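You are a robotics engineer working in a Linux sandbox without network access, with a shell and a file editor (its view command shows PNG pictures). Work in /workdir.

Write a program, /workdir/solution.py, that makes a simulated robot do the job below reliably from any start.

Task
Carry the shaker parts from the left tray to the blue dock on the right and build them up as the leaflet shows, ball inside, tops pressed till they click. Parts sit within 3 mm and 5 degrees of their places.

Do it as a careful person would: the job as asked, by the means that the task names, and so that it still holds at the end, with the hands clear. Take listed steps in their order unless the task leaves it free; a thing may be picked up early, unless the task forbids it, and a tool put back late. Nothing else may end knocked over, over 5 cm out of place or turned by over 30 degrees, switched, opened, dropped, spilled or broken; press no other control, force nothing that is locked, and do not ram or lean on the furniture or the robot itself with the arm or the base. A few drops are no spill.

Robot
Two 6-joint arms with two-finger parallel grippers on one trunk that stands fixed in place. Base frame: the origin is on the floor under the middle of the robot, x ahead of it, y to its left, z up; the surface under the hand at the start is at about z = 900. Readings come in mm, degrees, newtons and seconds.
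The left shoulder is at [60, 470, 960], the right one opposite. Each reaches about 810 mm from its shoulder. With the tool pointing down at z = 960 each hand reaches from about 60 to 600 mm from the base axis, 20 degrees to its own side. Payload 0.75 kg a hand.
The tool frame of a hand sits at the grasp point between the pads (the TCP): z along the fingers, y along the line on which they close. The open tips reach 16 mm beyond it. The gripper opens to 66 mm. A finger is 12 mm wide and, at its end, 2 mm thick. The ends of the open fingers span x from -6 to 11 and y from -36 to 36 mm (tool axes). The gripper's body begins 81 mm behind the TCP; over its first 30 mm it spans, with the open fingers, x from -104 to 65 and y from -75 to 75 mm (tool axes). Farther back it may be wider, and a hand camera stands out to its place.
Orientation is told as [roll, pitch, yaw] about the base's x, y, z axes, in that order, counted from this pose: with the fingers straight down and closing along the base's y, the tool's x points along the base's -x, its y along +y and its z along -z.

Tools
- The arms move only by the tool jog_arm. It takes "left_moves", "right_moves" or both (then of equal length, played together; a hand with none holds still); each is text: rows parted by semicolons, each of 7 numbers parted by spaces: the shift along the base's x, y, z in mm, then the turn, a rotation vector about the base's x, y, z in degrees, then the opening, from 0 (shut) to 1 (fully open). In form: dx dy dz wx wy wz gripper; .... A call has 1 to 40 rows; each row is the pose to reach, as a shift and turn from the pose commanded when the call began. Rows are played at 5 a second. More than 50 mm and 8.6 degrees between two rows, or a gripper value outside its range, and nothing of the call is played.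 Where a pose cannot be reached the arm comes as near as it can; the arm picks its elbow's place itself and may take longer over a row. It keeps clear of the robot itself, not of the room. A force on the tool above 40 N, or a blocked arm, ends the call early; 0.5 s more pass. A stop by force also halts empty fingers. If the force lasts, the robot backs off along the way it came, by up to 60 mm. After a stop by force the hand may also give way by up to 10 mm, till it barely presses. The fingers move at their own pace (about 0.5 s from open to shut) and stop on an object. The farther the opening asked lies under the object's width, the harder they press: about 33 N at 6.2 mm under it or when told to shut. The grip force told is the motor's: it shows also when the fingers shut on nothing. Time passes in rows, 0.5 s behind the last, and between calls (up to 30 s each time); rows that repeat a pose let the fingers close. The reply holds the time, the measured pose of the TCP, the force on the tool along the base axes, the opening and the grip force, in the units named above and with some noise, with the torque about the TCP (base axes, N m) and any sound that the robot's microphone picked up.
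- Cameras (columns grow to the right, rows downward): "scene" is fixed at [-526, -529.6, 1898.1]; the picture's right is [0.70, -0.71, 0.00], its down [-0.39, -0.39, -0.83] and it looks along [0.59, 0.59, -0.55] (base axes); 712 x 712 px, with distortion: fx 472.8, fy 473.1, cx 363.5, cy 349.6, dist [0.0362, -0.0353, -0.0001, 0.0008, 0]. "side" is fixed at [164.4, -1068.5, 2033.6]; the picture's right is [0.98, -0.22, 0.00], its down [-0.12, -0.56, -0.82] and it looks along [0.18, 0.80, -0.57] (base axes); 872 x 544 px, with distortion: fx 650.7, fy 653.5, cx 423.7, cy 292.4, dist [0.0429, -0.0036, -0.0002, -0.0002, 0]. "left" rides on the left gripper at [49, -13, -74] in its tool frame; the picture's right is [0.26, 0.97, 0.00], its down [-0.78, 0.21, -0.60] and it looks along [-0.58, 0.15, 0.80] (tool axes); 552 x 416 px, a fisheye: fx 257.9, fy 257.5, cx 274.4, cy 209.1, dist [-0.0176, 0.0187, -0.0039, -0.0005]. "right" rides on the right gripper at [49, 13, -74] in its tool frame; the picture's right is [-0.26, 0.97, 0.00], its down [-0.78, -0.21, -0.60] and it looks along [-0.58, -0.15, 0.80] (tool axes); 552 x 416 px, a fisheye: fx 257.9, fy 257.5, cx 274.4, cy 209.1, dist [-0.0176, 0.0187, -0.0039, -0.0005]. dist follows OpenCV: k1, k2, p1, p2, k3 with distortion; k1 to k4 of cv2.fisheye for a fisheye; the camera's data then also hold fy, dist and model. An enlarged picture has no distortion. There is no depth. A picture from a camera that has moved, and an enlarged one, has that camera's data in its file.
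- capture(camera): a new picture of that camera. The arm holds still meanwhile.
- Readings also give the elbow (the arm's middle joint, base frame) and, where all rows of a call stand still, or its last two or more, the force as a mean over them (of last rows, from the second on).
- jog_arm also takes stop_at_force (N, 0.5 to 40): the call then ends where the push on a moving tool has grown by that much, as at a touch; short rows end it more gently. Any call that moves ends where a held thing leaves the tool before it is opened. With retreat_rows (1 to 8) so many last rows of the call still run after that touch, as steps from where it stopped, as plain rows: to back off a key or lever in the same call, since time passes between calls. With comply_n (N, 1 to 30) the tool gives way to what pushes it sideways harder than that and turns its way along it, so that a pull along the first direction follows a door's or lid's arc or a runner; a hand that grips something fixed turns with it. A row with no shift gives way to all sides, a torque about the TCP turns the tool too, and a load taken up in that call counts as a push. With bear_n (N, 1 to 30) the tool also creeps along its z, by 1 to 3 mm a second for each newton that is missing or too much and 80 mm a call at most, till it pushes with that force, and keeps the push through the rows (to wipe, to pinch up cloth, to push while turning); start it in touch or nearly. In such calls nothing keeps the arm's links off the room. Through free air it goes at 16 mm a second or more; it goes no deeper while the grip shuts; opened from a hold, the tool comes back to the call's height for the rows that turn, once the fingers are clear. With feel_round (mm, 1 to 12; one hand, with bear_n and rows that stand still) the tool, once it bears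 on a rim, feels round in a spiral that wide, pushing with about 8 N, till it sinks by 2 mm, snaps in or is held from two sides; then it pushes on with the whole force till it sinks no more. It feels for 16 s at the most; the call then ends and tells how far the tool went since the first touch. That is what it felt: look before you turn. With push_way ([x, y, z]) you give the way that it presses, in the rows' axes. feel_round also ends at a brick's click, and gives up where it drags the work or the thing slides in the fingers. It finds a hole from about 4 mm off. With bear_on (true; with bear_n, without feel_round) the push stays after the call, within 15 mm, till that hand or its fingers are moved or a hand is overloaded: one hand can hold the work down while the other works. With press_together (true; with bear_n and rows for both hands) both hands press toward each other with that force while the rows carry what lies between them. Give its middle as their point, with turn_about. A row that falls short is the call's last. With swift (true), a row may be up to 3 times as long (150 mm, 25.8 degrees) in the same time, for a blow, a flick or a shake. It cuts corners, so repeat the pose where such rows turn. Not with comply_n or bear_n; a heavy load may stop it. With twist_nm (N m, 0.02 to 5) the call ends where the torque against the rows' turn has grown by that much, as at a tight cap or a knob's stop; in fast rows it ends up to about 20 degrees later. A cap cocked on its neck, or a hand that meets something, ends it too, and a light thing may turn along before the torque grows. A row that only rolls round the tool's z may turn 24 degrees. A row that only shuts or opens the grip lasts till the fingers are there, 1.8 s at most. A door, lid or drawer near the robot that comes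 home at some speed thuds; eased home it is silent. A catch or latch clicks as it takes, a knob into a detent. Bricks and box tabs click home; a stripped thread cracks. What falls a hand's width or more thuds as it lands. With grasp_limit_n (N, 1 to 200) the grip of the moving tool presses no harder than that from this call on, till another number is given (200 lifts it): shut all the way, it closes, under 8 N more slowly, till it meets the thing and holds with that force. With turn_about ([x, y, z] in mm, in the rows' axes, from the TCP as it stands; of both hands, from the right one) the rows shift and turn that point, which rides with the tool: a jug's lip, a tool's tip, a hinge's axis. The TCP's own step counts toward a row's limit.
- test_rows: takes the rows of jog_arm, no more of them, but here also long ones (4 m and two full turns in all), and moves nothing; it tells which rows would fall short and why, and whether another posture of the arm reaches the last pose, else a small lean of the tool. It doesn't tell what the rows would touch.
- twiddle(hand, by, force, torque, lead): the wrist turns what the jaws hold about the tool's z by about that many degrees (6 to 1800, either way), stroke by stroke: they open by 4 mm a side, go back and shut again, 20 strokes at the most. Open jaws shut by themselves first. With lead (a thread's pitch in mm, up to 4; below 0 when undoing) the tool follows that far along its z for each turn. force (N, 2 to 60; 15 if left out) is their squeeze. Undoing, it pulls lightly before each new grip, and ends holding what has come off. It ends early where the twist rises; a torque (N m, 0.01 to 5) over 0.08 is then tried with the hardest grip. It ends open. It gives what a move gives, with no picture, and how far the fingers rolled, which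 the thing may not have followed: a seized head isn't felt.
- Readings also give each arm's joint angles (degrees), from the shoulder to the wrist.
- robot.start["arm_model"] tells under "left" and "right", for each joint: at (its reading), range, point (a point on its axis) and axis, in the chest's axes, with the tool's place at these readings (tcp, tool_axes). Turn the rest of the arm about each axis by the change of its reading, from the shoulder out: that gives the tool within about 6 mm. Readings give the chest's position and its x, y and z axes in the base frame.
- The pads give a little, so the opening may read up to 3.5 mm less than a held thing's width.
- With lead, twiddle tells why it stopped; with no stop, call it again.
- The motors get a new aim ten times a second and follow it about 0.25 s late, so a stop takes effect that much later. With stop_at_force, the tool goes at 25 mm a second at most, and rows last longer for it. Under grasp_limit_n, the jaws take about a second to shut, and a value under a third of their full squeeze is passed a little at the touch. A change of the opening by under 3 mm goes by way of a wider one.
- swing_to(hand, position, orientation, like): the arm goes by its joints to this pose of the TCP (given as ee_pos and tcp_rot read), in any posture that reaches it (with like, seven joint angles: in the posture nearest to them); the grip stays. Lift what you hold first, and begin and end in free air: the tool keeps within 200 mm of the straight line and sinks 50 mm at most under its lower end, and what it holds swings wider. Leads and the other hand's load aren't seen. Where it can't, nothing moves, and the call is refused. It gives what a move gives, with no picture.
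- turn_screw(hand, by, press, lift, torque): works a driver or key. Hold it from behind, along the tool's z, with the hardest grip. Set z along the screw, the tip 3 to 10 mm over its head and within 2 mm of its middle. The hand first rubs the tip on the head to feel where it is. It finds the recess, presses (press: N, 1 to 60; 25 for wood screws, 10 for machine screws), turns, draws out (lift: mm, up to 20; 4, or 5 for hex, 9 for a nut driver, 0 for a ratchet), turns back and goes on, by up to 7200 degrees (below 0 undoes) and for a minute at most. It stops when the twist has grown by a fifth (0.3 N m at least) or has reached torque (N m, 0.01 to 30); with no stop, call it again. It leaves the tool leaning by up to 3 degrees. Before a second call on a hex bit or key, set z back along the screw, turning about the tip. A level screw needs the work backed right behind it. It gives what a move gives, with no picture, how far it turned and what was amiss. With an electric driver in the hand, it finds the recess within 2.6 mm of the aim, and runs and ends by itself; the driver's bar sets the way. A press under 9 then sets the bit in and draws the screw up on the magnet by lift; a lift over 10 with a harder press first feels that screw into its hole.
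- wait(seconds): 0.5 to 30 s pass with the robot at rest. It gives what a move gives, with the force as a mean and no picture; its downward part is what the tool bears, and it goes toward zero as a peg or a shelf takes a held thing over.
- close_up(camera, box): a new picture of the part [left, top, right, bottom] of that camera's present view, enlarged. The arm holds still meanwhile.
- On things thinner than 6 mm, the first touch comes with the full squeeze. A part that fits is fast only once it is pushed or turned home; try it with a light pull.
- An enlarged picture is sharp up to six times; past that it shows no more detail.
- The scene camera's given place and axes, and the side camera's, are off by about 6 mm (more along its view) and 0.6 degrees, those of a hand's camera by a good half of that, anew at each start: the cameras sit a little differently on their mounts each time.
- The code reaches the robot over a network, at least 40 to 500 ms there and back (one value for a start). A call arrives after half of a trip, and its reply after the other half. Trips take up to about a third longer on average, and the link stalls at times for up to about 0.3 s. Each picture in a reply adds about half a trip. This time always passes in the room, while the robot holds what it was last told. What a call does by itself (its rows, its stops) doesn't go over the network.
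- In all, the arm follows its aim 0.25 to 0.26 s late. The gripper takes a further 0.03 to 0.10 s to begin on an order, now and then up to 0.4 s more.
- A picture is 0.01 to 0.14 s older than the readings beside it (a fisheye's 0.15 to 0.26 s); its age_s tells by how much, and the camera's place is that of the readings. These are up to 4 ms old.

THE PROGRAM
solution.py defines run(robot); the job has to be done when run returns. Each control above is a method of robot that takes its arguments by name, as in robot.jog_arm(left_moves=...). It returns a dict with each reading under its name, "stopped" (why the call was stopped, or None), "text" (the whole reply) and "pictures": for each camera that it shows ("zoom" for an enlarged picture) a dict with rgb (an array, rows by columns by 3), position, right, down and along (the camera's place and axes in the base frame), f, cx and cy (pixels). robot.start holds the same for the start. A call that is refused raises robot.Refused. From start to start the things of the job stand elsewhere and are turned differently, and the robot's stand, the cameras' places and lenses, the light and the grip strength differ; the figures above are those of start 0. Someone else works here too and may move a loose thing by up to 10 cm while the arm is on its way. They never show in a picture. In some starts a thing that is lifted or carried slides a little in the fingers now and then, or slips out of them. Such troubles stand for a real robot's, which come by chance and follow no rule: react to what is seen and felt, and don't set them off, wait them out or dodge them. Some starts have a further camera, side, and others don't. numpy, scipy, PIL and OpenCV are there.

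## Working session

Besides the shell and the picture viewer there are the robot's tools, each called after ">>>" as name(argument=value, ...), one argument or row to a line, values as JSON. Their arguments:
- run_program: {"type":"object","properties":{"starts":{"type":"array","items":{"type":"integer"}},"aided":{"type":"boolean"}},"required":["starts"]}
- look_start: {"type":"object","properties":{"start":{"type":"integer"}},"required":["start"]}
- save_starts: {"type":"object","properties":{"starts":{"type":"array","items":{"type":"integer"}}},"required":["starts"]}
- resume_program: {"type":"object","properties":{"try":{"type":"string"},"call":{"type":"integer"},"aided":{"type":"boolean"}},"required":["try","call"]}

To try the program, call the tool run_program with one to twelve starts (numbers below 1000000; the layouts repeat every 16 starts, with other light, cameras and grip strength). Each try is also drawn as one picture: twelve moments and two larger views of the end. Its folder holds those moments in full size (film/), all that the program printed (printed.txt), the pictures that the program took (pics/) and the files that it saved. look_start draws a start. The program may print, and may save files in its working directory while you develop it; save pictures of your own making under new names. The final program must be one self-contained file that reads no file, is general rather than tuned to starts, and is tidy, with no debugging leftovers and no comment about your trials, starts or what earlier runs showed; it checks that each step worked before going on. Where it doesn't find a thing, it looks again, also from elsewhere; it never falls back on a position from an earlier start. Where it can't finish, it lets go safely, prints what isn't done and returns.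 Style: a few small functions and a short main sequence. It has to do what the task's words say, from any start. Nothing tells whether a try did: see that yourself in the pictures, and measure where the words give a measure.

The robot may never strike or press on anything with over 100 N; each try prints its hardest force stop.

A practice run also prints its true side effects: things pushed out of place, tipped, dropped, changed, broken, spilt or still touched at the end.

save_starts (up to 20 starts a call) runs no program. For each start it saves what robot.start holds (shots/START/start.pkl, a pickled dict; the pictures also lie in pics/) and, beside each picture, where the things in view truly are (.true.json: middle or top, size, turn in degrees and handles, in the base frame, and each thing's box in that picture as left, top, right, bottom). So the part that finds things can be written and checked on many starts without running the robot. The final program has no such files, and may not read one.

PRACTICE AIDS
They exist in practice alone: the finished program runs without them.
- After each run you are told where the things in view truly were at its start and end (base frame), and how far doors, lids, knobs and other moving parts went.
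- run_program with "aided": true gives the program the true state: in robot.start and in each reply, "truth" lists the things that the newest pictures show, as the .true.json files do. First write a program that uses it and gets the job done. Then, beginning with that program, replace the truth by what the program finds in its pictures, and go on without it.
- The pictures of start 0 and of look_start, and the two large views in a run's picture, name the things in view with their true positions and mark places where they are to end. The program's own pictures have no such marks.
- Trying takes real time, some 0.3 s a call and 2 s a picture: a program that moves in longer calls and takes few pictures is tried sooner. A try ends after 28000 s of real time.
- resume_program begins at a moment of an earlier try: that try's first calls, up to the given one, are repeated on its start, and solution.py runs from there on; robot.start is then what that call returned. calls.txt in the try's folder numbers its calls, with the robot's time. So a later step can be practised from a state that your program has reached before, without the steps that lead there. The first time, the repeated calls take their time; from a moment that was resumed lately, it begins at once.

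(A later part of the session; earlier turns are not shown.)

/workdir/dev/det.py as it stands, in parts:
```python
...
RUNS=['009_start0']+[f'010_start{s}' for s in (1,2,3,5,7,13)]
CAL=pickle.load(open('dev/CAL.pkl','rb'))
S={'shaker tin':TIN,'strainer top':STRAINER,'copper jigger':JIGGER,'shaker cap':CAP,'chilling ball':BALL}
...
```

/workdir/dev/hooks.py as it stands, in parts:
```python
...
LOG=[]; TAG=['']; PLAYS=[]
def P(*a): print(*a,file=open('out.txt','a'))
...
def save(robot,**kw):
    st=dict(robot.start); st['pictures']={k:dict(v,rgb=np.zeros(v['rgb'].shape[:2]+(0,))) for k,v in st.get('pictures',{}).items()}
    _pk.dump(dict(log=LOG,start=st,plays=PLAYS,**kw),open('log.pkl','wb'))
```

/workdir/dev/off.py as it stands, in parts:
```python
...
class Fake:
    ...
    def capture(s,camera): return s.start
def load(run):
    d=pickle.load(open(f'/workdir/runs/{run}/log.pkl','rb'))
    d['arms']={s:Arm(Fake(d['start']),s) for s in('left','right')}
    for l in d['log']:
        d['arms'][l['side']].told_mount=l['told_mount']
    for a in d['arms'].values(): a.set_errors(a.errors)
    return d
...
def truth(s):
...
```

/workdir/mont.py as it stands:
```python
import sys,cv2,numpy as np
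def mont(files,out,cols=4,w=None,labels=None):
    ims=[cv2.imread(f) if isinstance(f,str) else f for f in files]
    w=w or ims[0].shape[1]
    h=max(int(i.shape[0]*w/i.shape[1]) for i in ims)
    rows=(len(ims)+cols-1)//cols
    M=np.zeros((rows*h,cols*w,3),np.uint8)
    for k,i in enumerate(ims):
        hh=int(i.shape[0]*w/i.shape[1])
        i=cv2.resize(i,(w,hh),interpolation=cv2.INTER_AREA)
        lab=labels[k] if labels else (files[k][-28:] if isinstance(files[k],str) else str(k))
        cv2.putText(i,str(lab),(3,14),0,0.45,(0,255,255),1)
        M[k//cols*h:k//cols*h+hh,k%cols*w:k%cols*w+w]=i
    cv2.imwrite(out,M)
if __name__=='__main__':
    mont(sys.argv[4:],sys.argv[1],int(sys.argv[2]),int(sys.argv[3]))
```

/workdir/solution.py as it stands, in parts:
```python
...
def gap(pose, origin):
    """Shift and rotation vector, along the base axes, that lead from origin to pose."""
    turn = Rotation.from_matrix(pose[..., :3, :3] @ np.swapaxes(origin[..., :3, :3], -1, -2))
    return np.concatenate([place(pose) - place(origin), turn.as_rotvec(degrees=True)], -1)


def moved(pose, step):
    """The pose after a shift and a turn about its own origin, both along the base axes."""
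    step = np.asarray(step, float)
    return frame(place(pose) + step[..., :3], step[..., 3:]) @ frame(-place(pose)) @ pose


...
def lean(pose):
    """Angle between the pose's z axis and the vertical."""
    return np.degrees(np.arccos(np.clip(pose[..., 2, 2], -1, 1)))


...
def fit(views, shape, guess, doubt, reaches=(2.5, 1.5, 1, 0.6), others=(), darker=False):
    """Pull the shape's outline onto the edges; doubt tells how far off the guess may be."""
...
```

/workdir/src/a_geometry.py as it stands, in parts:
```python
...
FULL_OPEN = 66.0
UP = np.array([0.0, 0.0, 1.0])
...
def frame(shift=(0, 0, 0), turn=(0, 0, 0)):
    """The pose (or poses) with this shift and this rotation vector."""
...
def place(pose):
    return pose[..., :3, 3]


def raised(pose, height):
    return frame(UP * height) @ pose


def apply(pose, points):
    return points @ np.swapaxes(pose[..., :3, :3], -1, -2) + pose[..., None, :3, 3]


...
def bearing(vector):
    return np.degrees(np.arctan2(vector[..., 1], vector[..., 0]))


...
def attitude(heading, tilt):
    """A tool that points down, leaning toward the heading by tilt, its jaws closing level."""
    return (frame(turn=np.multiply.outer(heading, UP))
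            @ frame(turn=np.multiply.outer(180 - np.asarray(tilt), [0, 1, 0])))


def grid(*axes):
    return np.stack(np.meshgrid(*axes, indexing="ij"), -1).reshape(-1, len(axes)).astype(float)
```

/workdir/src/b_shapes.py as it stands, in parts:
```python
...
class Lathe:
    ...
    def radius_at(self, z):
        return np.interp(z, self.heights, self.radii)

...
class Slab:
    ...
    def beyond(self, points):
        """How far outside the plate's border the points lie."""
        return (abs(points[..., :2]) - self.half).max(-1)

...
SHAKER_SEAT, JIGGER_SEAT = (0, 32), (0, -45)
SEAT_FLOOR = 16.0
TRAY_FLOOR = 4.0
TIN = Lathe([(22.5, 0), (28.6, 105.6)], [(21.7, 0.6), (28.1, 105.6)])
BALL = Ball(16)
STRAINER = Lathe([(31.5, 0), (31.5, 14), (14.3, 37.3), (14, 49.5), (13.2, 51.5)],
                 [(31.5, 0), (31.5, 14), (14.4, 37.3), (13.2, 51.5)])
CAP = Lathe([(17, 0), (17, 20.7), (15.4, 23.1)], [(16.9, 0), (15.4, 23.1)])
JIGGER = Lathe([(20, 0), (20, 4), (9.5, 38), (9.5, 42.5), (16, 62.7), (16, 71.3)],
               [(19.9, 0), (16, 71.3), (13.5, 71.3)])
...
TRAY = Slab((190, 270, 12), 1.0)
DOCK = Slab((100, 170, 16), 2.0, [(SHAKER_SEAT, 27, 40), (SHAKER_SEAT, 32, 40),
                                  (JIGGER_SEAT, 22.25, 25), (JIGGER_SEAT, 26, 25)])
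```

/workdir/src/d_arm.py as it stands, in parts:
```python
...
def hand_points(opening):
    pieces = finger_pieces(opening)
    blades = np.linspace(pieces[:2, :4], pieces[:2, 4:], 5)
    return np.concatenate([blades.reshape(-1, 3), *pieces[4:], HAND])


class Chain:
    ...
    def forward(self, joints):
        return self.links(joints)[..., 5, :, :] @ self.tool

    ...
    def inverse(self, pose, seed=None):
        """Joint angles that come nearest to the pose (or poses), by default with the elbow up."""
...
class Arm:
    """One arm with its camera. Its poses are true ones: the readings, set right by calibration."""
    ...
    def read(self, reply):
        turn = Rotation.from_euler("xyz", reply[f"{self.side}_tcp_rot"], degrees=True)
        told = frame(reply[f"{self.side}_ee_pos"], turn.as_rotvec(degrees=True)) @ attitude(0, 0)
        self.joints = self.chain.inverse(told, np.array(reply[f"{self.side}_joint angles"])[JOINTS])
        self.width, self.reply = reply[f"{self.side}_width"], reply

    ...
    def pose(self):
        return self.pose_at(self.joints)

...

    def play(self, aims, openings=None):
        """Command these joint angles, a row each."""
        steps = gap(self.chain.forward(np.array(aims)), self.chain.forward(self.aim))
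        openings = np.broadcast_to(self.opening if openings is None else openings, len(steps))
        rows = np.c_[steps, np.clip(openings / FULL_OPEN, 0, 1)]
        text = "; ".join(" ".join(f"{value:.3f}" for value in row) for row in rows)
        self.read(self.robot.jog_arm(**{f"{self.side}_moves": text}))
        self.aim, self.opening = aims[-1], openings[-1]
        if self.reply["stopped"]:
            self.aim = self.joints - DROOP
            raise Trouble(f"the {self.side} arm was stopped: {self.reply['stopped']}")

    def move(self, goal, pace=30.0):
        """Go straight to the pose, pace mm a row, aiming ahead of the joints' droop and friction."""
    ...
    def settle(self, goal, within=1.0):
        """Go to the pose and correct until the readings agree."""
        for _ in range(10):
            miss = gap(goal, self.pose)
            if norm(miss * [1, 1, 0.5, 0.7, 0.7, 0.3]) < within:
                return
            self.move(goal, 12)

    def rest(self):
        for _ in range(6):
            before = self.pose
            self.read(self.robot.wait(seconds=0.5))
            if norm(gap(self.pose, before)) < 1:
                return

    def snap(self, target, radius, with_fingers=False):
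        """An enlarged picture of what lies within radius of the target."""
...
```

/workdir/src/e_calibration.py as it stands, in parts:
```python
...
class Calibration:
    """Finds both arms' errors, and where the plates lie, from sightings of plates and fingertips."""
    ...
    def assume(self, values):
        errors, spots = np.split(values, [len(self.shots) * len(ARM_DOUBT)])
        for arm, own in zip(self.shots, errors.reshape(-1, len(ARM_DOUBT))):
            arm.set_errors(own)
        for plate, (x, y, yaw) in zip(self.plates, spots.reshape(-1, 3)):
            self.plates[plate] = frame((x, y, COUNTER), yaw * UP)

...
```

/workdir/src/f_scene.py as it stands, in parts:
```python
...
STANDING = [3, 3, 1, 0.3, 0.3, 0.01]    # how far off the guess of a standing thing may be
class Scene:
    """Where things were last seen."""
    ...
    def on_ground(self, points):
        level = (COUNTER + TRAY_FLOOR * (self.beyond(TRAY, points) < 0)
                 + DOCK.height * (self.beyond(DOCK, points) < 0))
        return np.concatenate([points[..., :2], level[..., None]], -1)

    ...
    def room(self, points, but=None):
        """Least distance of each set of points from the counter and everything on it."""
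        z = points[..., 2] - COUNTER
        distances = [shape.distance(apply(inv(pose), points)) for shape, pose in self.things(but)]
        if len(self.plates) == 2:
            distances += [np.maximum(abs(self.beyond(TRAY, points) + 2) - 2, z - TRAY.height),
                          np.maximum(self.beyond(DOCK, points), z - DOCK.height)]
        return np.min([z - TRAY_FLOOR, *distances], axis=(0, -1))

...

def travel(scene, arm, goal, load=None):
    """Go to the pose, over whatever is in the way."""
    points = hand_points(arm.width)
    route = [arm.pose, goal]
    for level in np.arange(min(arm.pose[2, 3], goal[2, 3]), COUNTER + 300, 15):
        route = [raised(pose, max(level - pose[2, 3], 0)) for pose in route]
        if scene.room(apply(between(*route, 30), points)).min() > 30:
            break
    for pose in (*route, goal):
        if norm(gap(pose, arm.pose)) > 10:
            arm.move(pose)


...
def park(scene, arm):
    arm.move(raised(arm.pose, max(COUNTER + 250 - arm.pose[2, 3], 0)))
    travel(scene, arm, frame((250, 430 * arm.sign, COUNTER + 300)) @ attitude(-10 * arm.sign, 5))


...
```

```bash
cd /workdir && python - <<'E'
import pickle,glob
C=pickle.load(open('dev/CAL.pkl','rb'))
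print(type(C),C.keys())
for f in glob.glob('runs/01[12]_*/log.pkl'):
    s=int(f.split('start')[1].split('/')[0]); d=pickle.load(open(f,'rb')); C[s]=d['x']
print(sorted(C)); print(d['start'].keys())
pickle.dump(C,open('dev/CAL.pkl','wb'))
import numpy as np
open('dev/caldata.py','w').write('CAL='+repr({k:np.round(v,4).tolist() for k,v in C.items()})+'\n')
E
cat > src/g_handling.py <<'E'
# ---------------------------------------------------------------- handling

PAD = np.array([3.5, 0, 12])    # where the fingers touch what they hold, in the tool's frame
GRIP = {TIN: 82, BALL: 14, STRAINER: 44.5, CAP: 14, JIGGER: 60}    # height of the pads on a part
TILTS, SWINGS = np.arange(-10, 46, 5), np.arange(-150, 151, 10)
HELD = [2, 2, 3, 6, 6, 0.01]    # how far off the guess of a held part may be


def girth(part):
    """Width of what the fingers have to pass and hold."""
    return 2 * part.radius_at(np.linspace(GRIP[part], part.height)).max()


def gape(part):
    return min(girth(part) + 16, FULL_OPEN)


def hover(part):
    """How far above a grasp the fingertips are clear of the part."""
    return part.height - GRIP[part] + 22


def grasps(scene, arm, part, foot):
    """Tool poses that hold the part standing at foot, by tilt and swing, and what speaks against each."""
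    tilt, swing = grid(TILTS, SWINGS).T
    heading = bearing(foot - arm.shoulder) + swing
    poses = frame(foot + UP * GRIP[part]) @ attitude(heading, tilt) @ frame(-PAD)
    ends = [poses, raised(poses, hover(part))]
    ease = np.min([arm.ease(end) for end in ends], 0)
    room = np.min([scene.room(apply(end, hand_points(gape(part))), part) for end in ends], 0)
    cost = ((tilt / 20) ** 2 + (swing / 90) ** 2 + np.exp((8 - ease) / 4) + np.exp((14 - room) / 3))
    return poses.reshape(len(TILTS), -1, 4, 4), cost.reshape(len(TILTS), -1)


def plan(scene, arm, part, *feet):
    """The cost and the tool poses of the best way to hold the part at each place in turn."""
    options = [grasps(scene, arm, part, foot) for foot in feet]
    totals = sum(costs.min(1) for _, costs in options)
    tilt = totals.argmin()
    return totals[tilt], [poses[tilt, costs[tilt].argmin()] for poses, costs in options]


E
python - <<'E'
import re
p='/workdir/src/f_scene.py'; s=open(p).read()
s=s.replace('''        """Least distance of each set of points from the counter and everything on it."""''','''        """Least distance of each set of points from all that stands on the counter."""''')
s=s.replace("return np.min([z - TRAY_FLOOR, *distances], axis=(0, -1))","return np.min([z + 20, *distances], axis=(0, -1))")
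s=s.replace("np.maximum(self.beyond(DOCK, points), z - DOCK.height)]","np.maximum(self.beyond(DOCK, points), z - SEAT_TOP)]")
open(p,'w').write(s)
p='/workdir/src/b_shapes.py'; s=open(p).read()
s=s.replace("SEAT_FLOOR = 16.0\n","SEAT_FLOOR, SEAT_TOP = 16.0, 40.0\n")
open(p,'w').write(s)
E
cat > dev/mk.py <<'E'
NM={'shaker tin':TIN,'chilling ball':BALL,'strainer top':STRAINER,'shaker cap':CAP,'copper jigger':JIGGER}
MN={v:k for k,v in NM.items()}
DK={0:(420,-370),1:(470,-320),2:(370,-270),3:(370,-470),4:(420,-370),5:(420,-370),6:(420,-420),7:(420,-420),8:(370,-370),9:(420,-370),10:(470,-470),11:(370,-320),12:(370,-370),13:(370,-270),14:(420,-370),15:(420,-420)}
def preset(L,R,s,things):
    cal=Calibration([L,R]); cal.plates={DOCK:None,TRAY:None}; x=np.array(CAL[s]); cal.assume(x)
    sc=Scene(cal.plates); dk=DK[s%16]
    G=frame((*x[36:38],900),x[38]*UP)@inv(frame((*dk,900)))
    for t in things:
        if t.get('name') in NM: sc.parts[NM[t['name']]]=frame(sc.on_ground(apply(G,np.array([t['centre']],float)))[0])
    sc.cups=[frame(apply(G,np.array([[dk[0]+a,dk[1]+b,900.]]))[0]) for a,b in((-20,880),(90,880),(-60,980),(50,970))]
    return sc,G
E
cat > dev/plantest.py <<'E'
exec(open('/workdir/dev/off.py').read()); exec(open('/workdir/dev/caldata.py').read()); exec(open('/workdir/dev/mk.py').read())
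import time
d=load('012_start4'); L,R=d['arms']['left'],d['arms']['right']
def desc(sc,a,part,p): 
    z=p[:3,2]; h=bearing(np.cross(p[:3,1],UP)); t=np.degrees(np.arcsin(z[:2]@[np.cos(np.radians(h)),np.sin(np.radians(h))]))
    return f"t{t:3.0f} sw{(h-bearing(place(p)-a.shoulder)+180)%360-180:4.0f} e{a.ease(p):3.0f} r{sc.room(apply(p,hand_points(gape(part))),part):3.0f}"
for s in sorted(CAL):
    sc,G=preset(L,R,s,[v for k,v in truth(s).items() if k!='cups'])
    for part in(TIN,BALL,STRAINER,CAP,JIGGER):
        foot=place(sc.parts[part]); mid=np.array([DK[s][0]-70,-30,900.])
        tgt=apply(sc.plates[DOCK],np.array([[*(JIGGER_SEAT if part is JIGGER else SHAKER_SEAT),{TIN:16,BALL:95,STRAINER:110,CAP:148,JIGGER:16}[part]]]))[0]
        t=time.time(); c,(a,b)=plan(sc,L,part,foot,mid); c2,(e,f)=plan(sc,R,part,mid,tgt)
        print(s,MN[part][-6:],f'{c:6.1f}',desc(sc,L,part,a),'|',desc(sc,L,part,b),f'|| {c2:6.1f}',desc(sc,R,part,e),'|',desc(sc,R,part,f),f'{time.time()-t:.1f}')
        del sc.parts[part]
E
python dev/plantest.py
```

```text
<class 'dict'> dict_keys([0, 1, 2, 3, 5, 7, 13])
[0, 1, 2, 3, 4, 5, 6, 7, 8, 10, 11, 13, 14]
dict_keys(['stopped', 'text', 'clock', 'left_ee_pos', 'left_tcp_rot', 'left_ft_force', 'left_ft_torque', 'left_width', 'left_gripper_force', 'left_joint angles', 'left_elbow', 'right_ee_pos', 'right_tcp_rot', 'right_ft_force', 'right_ft_torque', 'right_width', 'right_gripper_force', 'right_joint angles', 'right_elbow', 'chest position', 'chest axes', 'truth', 'pictures', 'arm_model'])
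0 er tin    2.1 t 20 sw   0 e 19 r 36 | t 20 sw   0 e 31 r 97 ||    0.3 t  5 sw   0 e 28 r 98 | t  5 sw   0 e 44 r 54 0.3
0 g ball    1.3 t 10 sw  20 e 35 r 15 | t 10 sw   0 e 23 r 29 ||    0.0 t  0 sw   0 e 27 r 30 | t  0 sw   0 e 35 r 65 0.3
0 er top    0.9 t 10 sw   0 e 40 r 32 | t 10 sw   0 e 19 r 60 ||    0.1 t  0 sw   0 e 27 r 60 | t  0 sw   0 e 27 r110 0.3
0 er cap    0.6 t 10 sw   0 e 36 r 29 | t 10 sw   0 e 23 r 29 ||    0.1 t  0 sw   0 e 27 r 30 | t  0 sw   0 e 25 r118 0.3
0 jigger    1.2 t 15 sw   0 e 35 r 59 | t 15 sw   0 e 26 r 75 ||    0.1 t  5 sw   0 e 32 r 76 | t  5 sw   0 e 43 r 32 0.2
1 er tin    3.2 t 25 sw   0 e 37 r 64 | t 25 sw   0 e 28 r 79 ||    1.2 t 15 sw   0 e 32 r 97 | t 15 sw   0 e 44 r 53 0.3
1 g ball    4.1 t 15 sw  90 e 46 r 13 | t 15 sw   0 e 19 r 29 ||    0.2 t  5 sw   0 e 24 r 30 | t  5 sw   0 e 42 r 65 0.3
1 er top    2.1 t 20 sw   0 e 32 r 31 | t 20 sw   0 e 25 r 59 ||    0.5 t  5 sw   0 e 20 r 60 | t  5 sw   0 e 33 r110 0.3
1 er cap   44.4 t 15 sw -80 e 40 r  3 | t 15 sw   0 e 19 r 29 ||    0.2 t  5 sw   0 e 24 r 30 | t  5 sw   0 e 32 r118 0.3
1 jigger    4.8 t 30 sw   0 e 21 r 74 | t 30 sw   0 e 34 r 74 ||    0.6 t 10 sw   0 e 27 r 75 | t 10 sw   0 e 46 r 31 0.2
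2 er tin    1.2 t 15 sw   0 e 40 r 62 | t 15 sw   0 e 31 r 97 ||    0.1 t  0 sw   0 e 30 r 98 | t  0 sw   0 e 44 r 54 0.3
2 g ball    0.2 t  5 sw   0 e 43 r 30 | t  5 sw   0 e 23 r 30 ||    0.0 t  0 sw   0 e 32 r 30 | t  0 sw   0 e 42 r 65 0.3
2 er top    0.5 t  5 sw   0 e 46 r 53 | t  5 sw   0 e 19 r 60 ||    0.0 t  0 sw   0 e 33 r 60 | t  0 sw   0 e 33 r110 0.3
2 er cap    3.5 t  5 sw  10 e 12 r 11 | t  5 sw   0 e 23 r 30 ||    0.0 t  0 sw   0 e 32 r 30 | t  0 sw   0 e 32 r118 0.3
2 jigger    0.6 t 10 sw   0 e 23 r 47 | t 10 sw   0 e 27 r 75 ||    0.0 t  0 sw   0 e 34 r 76 | t  0 sw   0 e 40 r 32 0.2
3 er tin    1.8 t 10 sw  40 e 12 r 59 | t 10 sw   0 e 24 r 61 ||    0.0 t  0 sw   0 e 31 r 62 | t  0 sw   0 e 35 r 54 0.3
3 g ball    1.9 t  5 sw -60 e 44 r 13 | t  5 sw   0 e 25 r 30 ||    0.0 t  0 sw   0 e 33 r 30 | t  0 sw   0 e 34 r 65 0.3
3 er top    0.3 t  5 sw   0 e 49 r 32 | t  5 sw   0 e 22 r 52 ||    0.0 t  0 sw   0 e 34 r 49 | t  0 sw   0 e 32 r110 0.3
3 er cap    3.7 t  5 sw -40 e 35 r 10 | t  5 sw   0 e 25 r 30 ||    0.0 t  0 sw   0 e 33 r 30 | t  0 sw   0 e 30 r118 0.3
3 jigger    2.3 t 20 sw   0 e 22 r 43 | t 20 sw   0 e 38 r 53 ||    0.0 t  0 sw   0 e 35 r 55 | t  0 sw   0 e 36 r 32 0.2
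4 er tin    2.1 t 20 sw   0 e 22 r 49 | t 20 sw   0 e 30 r 97 ||    0.4 t  5 sw   0 e 26 r 98 | t  5 sw   0 e 45 r 54 0.3
4 g ball    4.5 t 10 sw -80 e 46 r 11 | t 10 sw   0 e 22 r 29 ||    0.0 t  0 sw   0 e 26 r 30 | t  0 sw   0 e 38 r 65 0.3
4 er top    1.1 t 10 sw   0 e 40 r 40 | t 10 sw   0 e 17 r 60 ||    0.1 t  0 sw   0 e 24 r 60 | t  0 sw   0 e 29 r110 0.3
4 er cap    1.3 t 10 sw  50 e 37 r 17 | t 10 sw   0 e 22 r 29 ||    0.1 t  0 sw   0 e 26 r 30 | t  0 sw   0 e 28 r118 0.3
4 jigger    1.2 t 15 sw   0 e 31 r 43 | t 15 sw   0 e 25 r 75 ||    0.1 t  5 sw   0 e 31 r 76 | t  5 sw   0 e 42 r 32 0.2
5 er tin    1.7 t 15 sw   0 e 38 r 42 | t 15 sw   0 e 23 r 97 ||    0.2 t  5 sw   0 e 29 r 98 | t  5 sw   0 e 45 r 54 0.3
5 g ball    0.6 t 10 sw   0 e 38 r 29 | t 10 sw   0 e 24 r 29 ||    0.0 t  0 sw   0 e 28 r 30 | t  0 sw   0 e 37 r 65 0.3
5 er top    0.7 t 10 sw   0 e 42 r 32 | t 10 sw   0 e 21 r 60 ||    0.1 t  0 sw   0 e 27 r 60 | t  0 sw   0 e 28 r110 0.3
5 er cap    0.6 t 10 sw   0 e 36 r 33 | t 10 sw   0 e 24 r 29 ||    0.1 t  0 sw   0 e 28 r 30 | t  0 sw   0 e 27 r118 0.3
5 jigger    1.2 t 15 sw   0 e 33 r 43 | t 15 sw   0 e 28 r 75 ||    0.1 t  0 sw   0 e 24 r 76 | t  0 sw   0 e 44 r 32 0.2
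6 er tin    2.1 t 20 sw   0 e 38 r 64 | t 20 sw   0 e 31 r 47 ||    0.3 t  5 sw   0 e 28 r 78 | t  5 sw   0 e 42 r 54 0.3
6 g ball    1.7 t 10 sw -60 e 42 r 15 | t 10 sw   0 e 22 r 29 ||    0.0 t  0 sw   0 e 27 r 30 | t  0 sw   0 e 39 r 65 0.3
6 er top    1.0 t 10 sw   0 e 31 r 32 | t 10 sw   0 e 18 r 60 ||    0.1 t  0 sw   0 e 26 r 60 | t  0 sw   0 e 30 r110 0.3
6 er cap    1.3 t 10 sw  20 e 42 r 15 | t 10 sw   0 e 22 r 29 ||    0.0 t  0 sw   0 e 27 r 30 | t  0 sw   0 e 29 r118 0.3
6 jigger    1.2 t 15 sw   0 e 37 r 43 | t 15 sw   0 e 26 r 75 ||    0.1 t  5 sw   0 e 32 r 76 | t  5 sw   0 e 41 r 32 0.2
7 er tin    2.0 t 20 sw   0 e 41 r 47 | t 20 sw   0 e 31 r 85 ||    0.3 t  5 sw   0 e 27 r 98 | t  5 sw   0 e 42 r 54 0.3
7 g ball    0.6 t 10 sw   0 e 32 r 29 | t 10 sw   0 e 23 r 29 ||    0.0 t  0 sw   0 e 26 r 30 | t  0 sw   0 e 34 r 65 0.3
7 er top    0.9 t 10 sw   0 e 43 r 32 | t 10 sw   0 e 19 r 60 ||    0.1 t  0 sw   0 e 25 r 60 | t  0 sw   0 e 25 r110 0.3
7 er cap    0.6 t 10 sw  20 e 28 r 28 | t 10 sw   0 e 23 r 29 ||    0.1 t  0 sw   0 e 26 r 30 | t  0 sw   0 e 24 r118 0.3
7 jigger    1.2 t 15 sw   0 e 35 r 47 | t 15 sw   0 e 26 r 75 ||    0.1 t  5 sw   0 e 31 r 76 | t  5 sw   0 e 44 r 32 0.2
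8 er tin    2.6 t 20 sw   0 e 23 r 68 | t 20 sw   0 e 39 r 87 ||    0.0 t  0 sw   0 e 31 r 98 | t  0 sw   0 e 40 r 54 0.3
8 g ball    0.9 t  5 sw  10 e 45 r 15 | t  5 sw   0 e 25 r 30 ||    0.0 t  0 sw   0 e 33 r 30 | t  0 sw   0 e 39 r 65 0.3
8 er top    0.3 t  5 sw  -0 e 50 r 31 | t  5 sw   0 e 21 r 60 ||    0.0 t  0 sw   0 e 34 r 60 | t  0 sw   0 e 31 r110 0.3
8 er cap    0.2 t  5 sw   0 e 38 r 30 | t  5 sw   0 e 25 r 30 ||    0.0 t  0 sw   0 e 33 r 30 | t  0 sw   0 e 30 r118 0.3
8 jigger    0.5 t 10 sw   0 e 48 r 47 | t 10 sw   0 e 28 r 75 ||    0.0 t  0 sw   0 e 34 r 76 | t  0 sw   0 e 36 r 32 0.2
10 er tin    3.3 t 25 sw   0 e 29 r 45 | t 25 sw   0 e 26 r 51 ||    1.2 t 15 sw   0 e 31 r 65 | t 15 sw   0 e 43 r 53 0.3
10 g ball    6.6 t 20 sw -80 e 22 r 10 | t 20 sw   0 e 24 r 28 ||    0.2 t  5 sw   0 e 23 r 30 | t  5 sw   0 e 42 r 65 0.3
10 er top    2.1 t 20 sw   0 e 35 r 31 | t 20 sw   0 e 24 r 38 ||    0.5 t 10 sw   0 e 28 r 51 | t 10 sw   0 e 40 r110 0.3
10 er cap    1.6 t 15 sw   0 e 33 r 33 | t 15 sw   0 e 18 r 28 ||    0.2 t  5 sw   0 e 23 r 30 | t  5 sw   0 e 32 r118 0.3
10 jigger    6.6 t 35 sw   0 e 19 r 42 | t 35 sw   0 e 22 r 45 ||    0.6 t 10 sw   0 e 26 r 54 | t 10 sw   0 e 47 r 31 0.2
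11 er tin    1.3 t 15 sw   0 e 18 r 58 | t 15 sw   0 e 32 r 47 ||    0.1 t  0 sw   0 e 30 r 60 | t  0 sw   0 e 40 r 54 0.3
11 g ball    0.2 t  5 sw   0 e 43 r 30 | t  5 sw  10 e 24 r 30 ||    0.0 t  0 sw   0 e 32 r 30 | t  0 sw   0 e 38 r 65 0.3
11 er top    0.4 t  5 sw   0 e 36 r 35 | t  5 sw   0 e 20 r 39 ||    0.0 t  0 sw   0 e 33 r 50 | t  0 sw   0 e 30 r110 0.3
11 er cap    1.9 t  5 sw  20 e 42 r 13 | t  5 sw  10 e 24 r 30 ||    0.0 t  0 sw   0 e 32 r 30 | t  0 sw   0 e 28 r118 0.3
11 jigger    0.6 t 10 sw   0 e 47 r 75 | t 10 sw   0 e 27 r 75 ||    0.0 t  0 sw   0 e 34 r 76 | t  0 sw   0 e 39 r 32 0.2
13 er tin    1.0 t 10 sw   0 e 48 r 31 | t 10 sw   0 e 24 r 97 ||    0.1 t  0 sw   0 e 29 r 98 | t  0 sw   0 e 38 r 54 0.3
13 g ball    4.9 t 25 sw  60 e 34 r 16 | t 25 sw   0 e 28 r 28 ||    0.0 t  0 sw   0 e 33 r 30 | t  0 sw   0 e 36 r 65 0.3
13 er top    0.3 t  5 sw   0 e 48 r 32 | t  5 sw   0 e 22 r 60 ||    0.0 t  0 sw   0 e 34 r 60 | t  0 sw   0 e 27 r110 0.3
13 er cap    0.7 t  5 sw -60 e 41 r 21 | t  5 sw   0 e 25 r 30 ||    0.1 t  0 sw   0 e 33 r 30 | t  0 sw   0 e 26 r118 0.3
13 jigger    0.5 t 10 sw   0 e 30 r 51 | t 10 sw   0 e 29 r 75 ||    0.0 t  0 sw   0 e 33 r 76 | t  0 sw   0 e 43 r 32 0.2
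14 er tin    2.1 t 20 sw   0 e 28 r 40 | t 20 sw   0 e 30 r 85 ||    0.4 t  5 sw   0 e 26 r 98 | t  5 sw   0 e 44 r 54 0.3
14 g ball    0.7 t 10 sw   0 e 37 r 29 | t 10 sw   0 e 21 r 29 ||    0.0 t  0 sw   0 e 26 r 30 | t  0 sw   0 e 40 r 65 0.3
14 er top    1.2 t 15 sw   0 e 35 r 44 | t 15 sw   0 e 27 r 59 ||    0.1 t  0 sw   0 e 24 r 60 | t  0 sw   0 e 31 r110 0.3
14 er cap    0.8 t 10 sw  10 e 26 r 21 | t 10 sw   0 e 21 r 29 ||    0.0 t  0 sw   0 e 26 r 30 | t  0 sw   0 e 30 r118 0.3
14 jigger    1.3 t 15 sw   0 e 31 r 47 | t 15 sw   0 e 24 r 75 ||    0.2 t  5 sw   0 e 30 r 76 | t  5 sw   0 e 41 r 32 0.2
```

```bash
cd /workdir && python - <<'E'
p='/workdir/src/d_arm.py'; s=open(p).read()
s=s.replace('''    def play(self, aims, openings=None):''','''    def play(self, aims, openings=None, **options):''')
s=s.replace('''self.robot.jog_arm(**{f"{self.side}_moves": text}))''','''self.robot.jog_arm(**{f"{self.side}_moves": text}, **options))''')
s=s.replace('''    def rest(self):''','''    def grip(self, opening, rows=3):
        """Move the fingers to this opening over so many rows."""
        openings = np.linspace(self.opening, opening, rows + 1)[1:]
        self.play([self.aim] * (rows + 1), [*openings, opening])

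    def rest(self):''')
open(p,'w').write(s)
p='/workdir/src/f_scene.py'; s=open(p).read()
s=s.replace('''def travel(scene, arm, goal, load=None):
    """Go to the pose, over whatever is in the way."""
    points = hand_points(arm.width)
''','''def travel(scene, arm, goal, load=np.zeros((0, 3))):
    """Go to the pose, over whatever is in the way of the hand and of the points that it carries."""
    points = np.concatenate([hand_points(arm.width), load])
''')
open(p,'w').write(s)
E
cat > dev/exp6.py <<'E'
def TR(arm,part,G):
    r=arm.robot.capture(camera=arm.side)
    for t in r['truth']:
        if t['name']==MN[part]: return (t['centre'],t.get('tilt'))
def sight(sc,arm,part,guess,doubt,reaches=(3,2,1.5,1,.6),others=()):
    v=arm.snap(place(guess@part.middle),part.size+12)
    s=fit([v],part,guess,doubt,reaches,others); LOG[-1].update(items=[(MN[part],s.pose)],match=s.match)
    P('  sight',len(LOG)-1,MN[part],'match %.2f'%s.match,'d',gap(s.pose,guess),'sd',np.sqrt(np.diag(inv(s.certainty)))[:5])
    return s.pose
def F(arm): return np.array(arm.reply[arm.side+'_ft_force'])
def pick(sc,arm,part,grasp,G):
    old=sc.parts[part]
    arm.grip(FULL_OPEN,1)
    travel(sc,arm,raised(grasp,hover(part)+20)); arm.rest()
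    p=sight(sc,arm,part,old,[8,8,1,.3,.3,.01],(10,7,5,3,2,1.5,1,.6))
    grasp=frame(place(p)-place(old))@grasp; old=p
    arm.settle(raised(grasp,hover(part)),2)
    p=sight(sc,arm,part,old,STANDING)
    grasp=frame(place(p)-place(old))@grasp; old=p
    arm.grip(gape(part),1)
    arm.move(raised(grasp,4),10); P('  down',gap(arm.pose,grasp)); arm.settle(grasp); P('  at',gap(arm.pose,grasp))
    p=sight(sc,arm,part,old,STANDING)
    arm.grip(girth(part)-10,5); P('  width',arm.width,girth(part),arm.reply[arm.side+'_gripper_force'],gap(arm.pose,grasp))
    del sc.parts[part]
    p=sight(sc,arm,part,p,HELD)
    held=inv(arm.pose)@p
    arm.move(raised(arm.pose,40),15); arm.rest()
    p=sight(sc,arm,part,arm.pose@held,HELD); P('  lifted',arm.width,place(p@part.middle),lean(p),TR(arm,part,G))
    return inv(arm.pose)@p
def over(grasp,held,foot):
    p=grasp@held; ax=np.degrees(np.cross(p[:3,2],UP))
    return moved(p,[*(foot-place(p)),*ax])@inv(held)
def bring(sc,arm,part,held,grasp,foot,h,G):
    travel(sc,arm,raised(over(grasp,held,foot),h),apply(held,part.points)); arm.rest()
    p=sight(sc,arm,part,arm.pose@held,HELD); P('  brought',arm.width,place(p@part.middle),lean(p),TR(arm,part,G))
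    return inv(arm.pose)@p
def creep(arm,goal,lo=-8):
    for z in np.arange(4,lo,-2):
        arm.play([arm.chain.inverse(raised(arm.chain.forward(arm.aim),-2),arm.aim)]); P('   creep',z,gap(arm.pose,goal),F(arm))
def run(robot):
  s=STARTS[tuple(np.round(next(t['centre'] for t in robot.start['truth'] if t['name']=='shaker tin')[:2]).astype(int))]
  try:
    L,R=Arm(robot,'left'),Arm(robot,'right')
    sc,G=preset(L,R,s,robot.start['truth'])
    for a in(L,R): park(sc,a)
    mid=apply(G,np.array([[DK[s][0]-70,-30,900.]]))[0]
    for part in(TIN,BALL):
        P(MN[part]); TAG[0]=MN[part]
        c,(a,b)=plan(sc,L,part,place(sc.parts[part]),mid)
        held=pick(sc,L,part,a,G)
        held=bring(sc,L,part,held,b,mid,30,G); goal=over(b,held,mid)
        L.settle(raised(goal,12),2); L.move(raised(goal,6),3); P('   start',gap(L.pose,goal)); creep(L,goal)
        p=sight(sc,L,part,L.pose@held,HELD)
        L.grip(gape(part),6); P('  opened',gap(L.pose,goal),TR(L,part,G),L.reply['text'])
        L.move(raised(goal,hover(part)),10); sc.parts[part]=sight(sc,L,part,frame(mid),STANDING); P(TR(L,part,G))
        park(sc,L)
        tgt=apply(sc.plates[DOCK],np.array([[*SHAKER_SEAT,{TIN:16,BALL:100}[part]]]))[0]
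        if part is BALL: tgt[:2]=place(sc.parts[TIN]@frame(UP*105))[:2]
        c,(a,b)=plan(sc,R,part,place(sc.parts[part]),tgt)
        held=pick(sc,R,part,a,G)
        held=bring(sc,R,part,held,b,tgt,45,G); goal=over(b,held,tgt)
        R.settle(raised(goal,32),1); 
        v=R.snap(tgt+UP*24,60); LOG[-1].update(items=[('dock',sc.plates[DOCK]),(MN[part],R.pose@held)])
        R.move(raised(goal,6),5); P('   start',gap(R.pose,goal))
        if part is TIN: creep(R,goal)
        p=sight(sc,R,part,R.pose@held,HELD)
        R.grip(gape(part) if part is TIN else 36,6); P('  opened',gap(R.pose,goal),TR(R,part,G),R.reply['text'])
        R.move(raised(goal,hover(part)+10),10); sc.parts[TIN]=sight(sc,R,TIN,sc.parts.get(TIN,frame(tgt)),HELD); P(TR(R,part,G))
        park(sc,R)
  finally: save(robot)
E
cat >> dev/mk.py <<'E'
STARTS={(351,403):0,(588,390):1,(421,320):2,(252,371):3,(360,380):4,(433,377):5,(573,245):6,(442,135):7,(522,101):8,(543,366):9,(475,257):10,(324,387):11,(309,379):12,(519,508):13,(386,380):14,(343,303):15}
E
cat src/*.py dev/hooks.py dev/caldata.py dev/mk.py dev/exp6.py > solution.py && python -c "import solution"
```

```text
(no output)
```

>>> run_program(
  starts=[0,5],
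  aided=true,
)

```text
start 0: the program ran to its end; ended at 270 s after 171 calls; force stops 0; side effects: none; picture: runs/013_start0/film.png
truly, at the start (base frame, mm): shaker tin middle [351.0, 403.0, 957.0], turned -86.0 degrees; chilling ball middle [452.0, 402.0, 920.0], turned -67.0 degrees; copper jigger middle [394.0, 336.0, 939.0], turned 103.0 degrees; strainer top middle [365.0, 209.0, 930.0], turned -6.0 degrees; shaker cap middle [574.0, 373.0, 911.0], turned 25.0 degrees; drying tray middle [402.0, 311.0, 906.0], turned -86.0 degrees; plastic cup middle [400.0, 510.0, 944.0], turned -90.0 degrees; shaker dock middle [420.0, -370.0, 920.0], turned -90.0 degrees; plastic cup middle [510.0, 510.0, 944.0], turned 10.0 degrees; plastic cup middle [360.0, 610.0, 944.0], turned 60.0 degrees; plastic cup middle [470.0, 600.0, 944.0], turned -40.0 degrees; lane two send button middle [621.0, 202.0, 902.0], slid to -0.0 (shut 0.0, open 2.0); lane one send button middle [650.0, 437.0, 902.0], slid to -0.0 (shut 0.0, open 2.0); lane five send button middle [629.0, -494.0, 902.0], slid to -0.0 (shut 0.0, open 2.0); sponge middle [370.0, -810.0, 916.0]; jigger middle [600.0, 630.0, 944.0], turned -90.0 degrees
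truly, at the end (base frame, mm): shaker tin middle [421.0, -338.0, 969.0], turned -170.0 degrees; chilling ball middle [421.0, -337.0, 936.0], turned 126.0 degrees; copper jigger middle [394.0, 336.0, 939.0], turned 103.0 degrees; strainer top middle [365.0, 209.0, 930.0], turned -6.0 degrees; shaker cap middle [574.0, 373.0, 911.0], turned 25.0 degrees; plastic cup middle [400.0, 510.0, 944.0], turned -90.0 degrees; plastic cup middle [360.0, 610.0, 944.0], turned 60.0 degrees; shaker dock middle [420.0, -370.0, 920.0], turned -90.0 degrees; drying tray middle [402.0, 311.0, 906.0], turned -86.0 degrees; plastic cup middle [510.0, 510.0, 944.0], turned 10.0 degrees; plastic cup middle [470.0, 600.0, 944.0], turned -40.0 degrees; tall glass middle [400.0, 740.0, 975.0], turned -90.0 degrees
truly, parts that move: lane two send button slides from 0 (shut) to 2 (open) mm: -0 at the start, -0 to -0 on the way, -0 at the end; lane one send button slides from 0 (shut) to 2 (open) mm: -0 at the start, -0 to -0 on the way, -0 at the end; lane five send button slides from 0 (shut) to 2 (open) mm: -0 at the start, -0 to -0 on the way, -0 at the end; lane three send button slides from 0 (shut) to 2 (open) mm: -0 at the start, -0 to -0 on the way, -0 at the end; lane four send button slides from 0 (shut) to 2 (open) mm: -0 at the start, -0 to -0 on the way, -0 at the end

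start 5: the program ran to its end; ended at 198 s after 170 calls; force stops 0; side effects: none; picture: runs/013_start5/film.png
truly, at the start (base frame, mm): shaker tin middle [433.0, 377.0, 957.0], turned -18.0 degrees; chilling ball middle [557.0, 342.0, 916.0], turned 44.0 degrees; copper jigger middle [550.0, 192.0, 935.0], turned 174.0 degrees; strainer top middle [365.0, 181.0, 930.0], turned -89.0 degrees; shaker cap middle [406.0, 249.0, 915.0], turned -11.0 degrees; drying tray middle [398.0, 272.0, 906.0], turned -89.0 degrees; shaker dock middle [420.0, -370.0, 920.0], turned -90.0 degrees; plastic cup middle [400.0, 510.0, 944.0], turned -90.0 degrees; lane five send button middle [629.0, -494.0, 902.0], slid to -0.0 (shut 0.0, open 2.0); sponge middle [370.0, -810.0, 916.0]; lane two send button middle [621.0, 202.0, 902.0], slid to -0.0 (shut 0.0, open 2.0); plastic cup middle [510.0, 510.0, 944.0], turned 10.0 degrees
truly, at the end (base frame, mm): shaker tin middle [421.0, -338.0, 969.0], turned -101.0 degrees; chilling ball middle [420.0, -338.0, 936.0], turned -8.0 degrees; copper jigger middle [550.0, 192.0, 935.0], turned 174.0 degrees; strainer top middle [365.0, 181.0, 930.0], turned -89.0 degrees; shaker cap middle [406.0, 249.0, 915.0], turned -11.0 degrees; plastic cup middle [400.0, 510.0, 944.0], turned -90.0 degrees; plastic cup middle [360.0, 610.0, 944.0], turned 60.0 degrees; shaker dock middle [420.0, -370.0, 920.0], turned -90.0 degrees; drying tray middle [398.0, 272.0, 906.0], turned -89.0 degrees; plastic cup middle [510.0, 510.0, 944.0], turned 10.0 degrees; plastic cup middle [470.0, 600.0, 944.0], turned -40.0 degrees; tall glass middle [400.0, 740.0, 975.0], turned -90.0 degrees
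truly, parts that move: lane five send button slides from 0 (shut) to 2 (open) mm: -0 at the start, -0 to -0 on the way, -0 at the end; lane two send button slides from 0 (shut) to 2 (open) mm: -0 at the start, -0 to -0 on the way, -0 at the end; lane one send button slides from 0 (shut) to 2 (open) mm: -0 at the start, -0 to -0 on the way, -0 at the end; lane three send button slides from 0 (shut) to 2 (open) mm: -0 at the start, -0 to -0 on the way, -0 at the end; lane four send button slides from 0 (shut) to 2 (open) mm: -0 at the start, -0 to -0 on the way, -0 at the end
```

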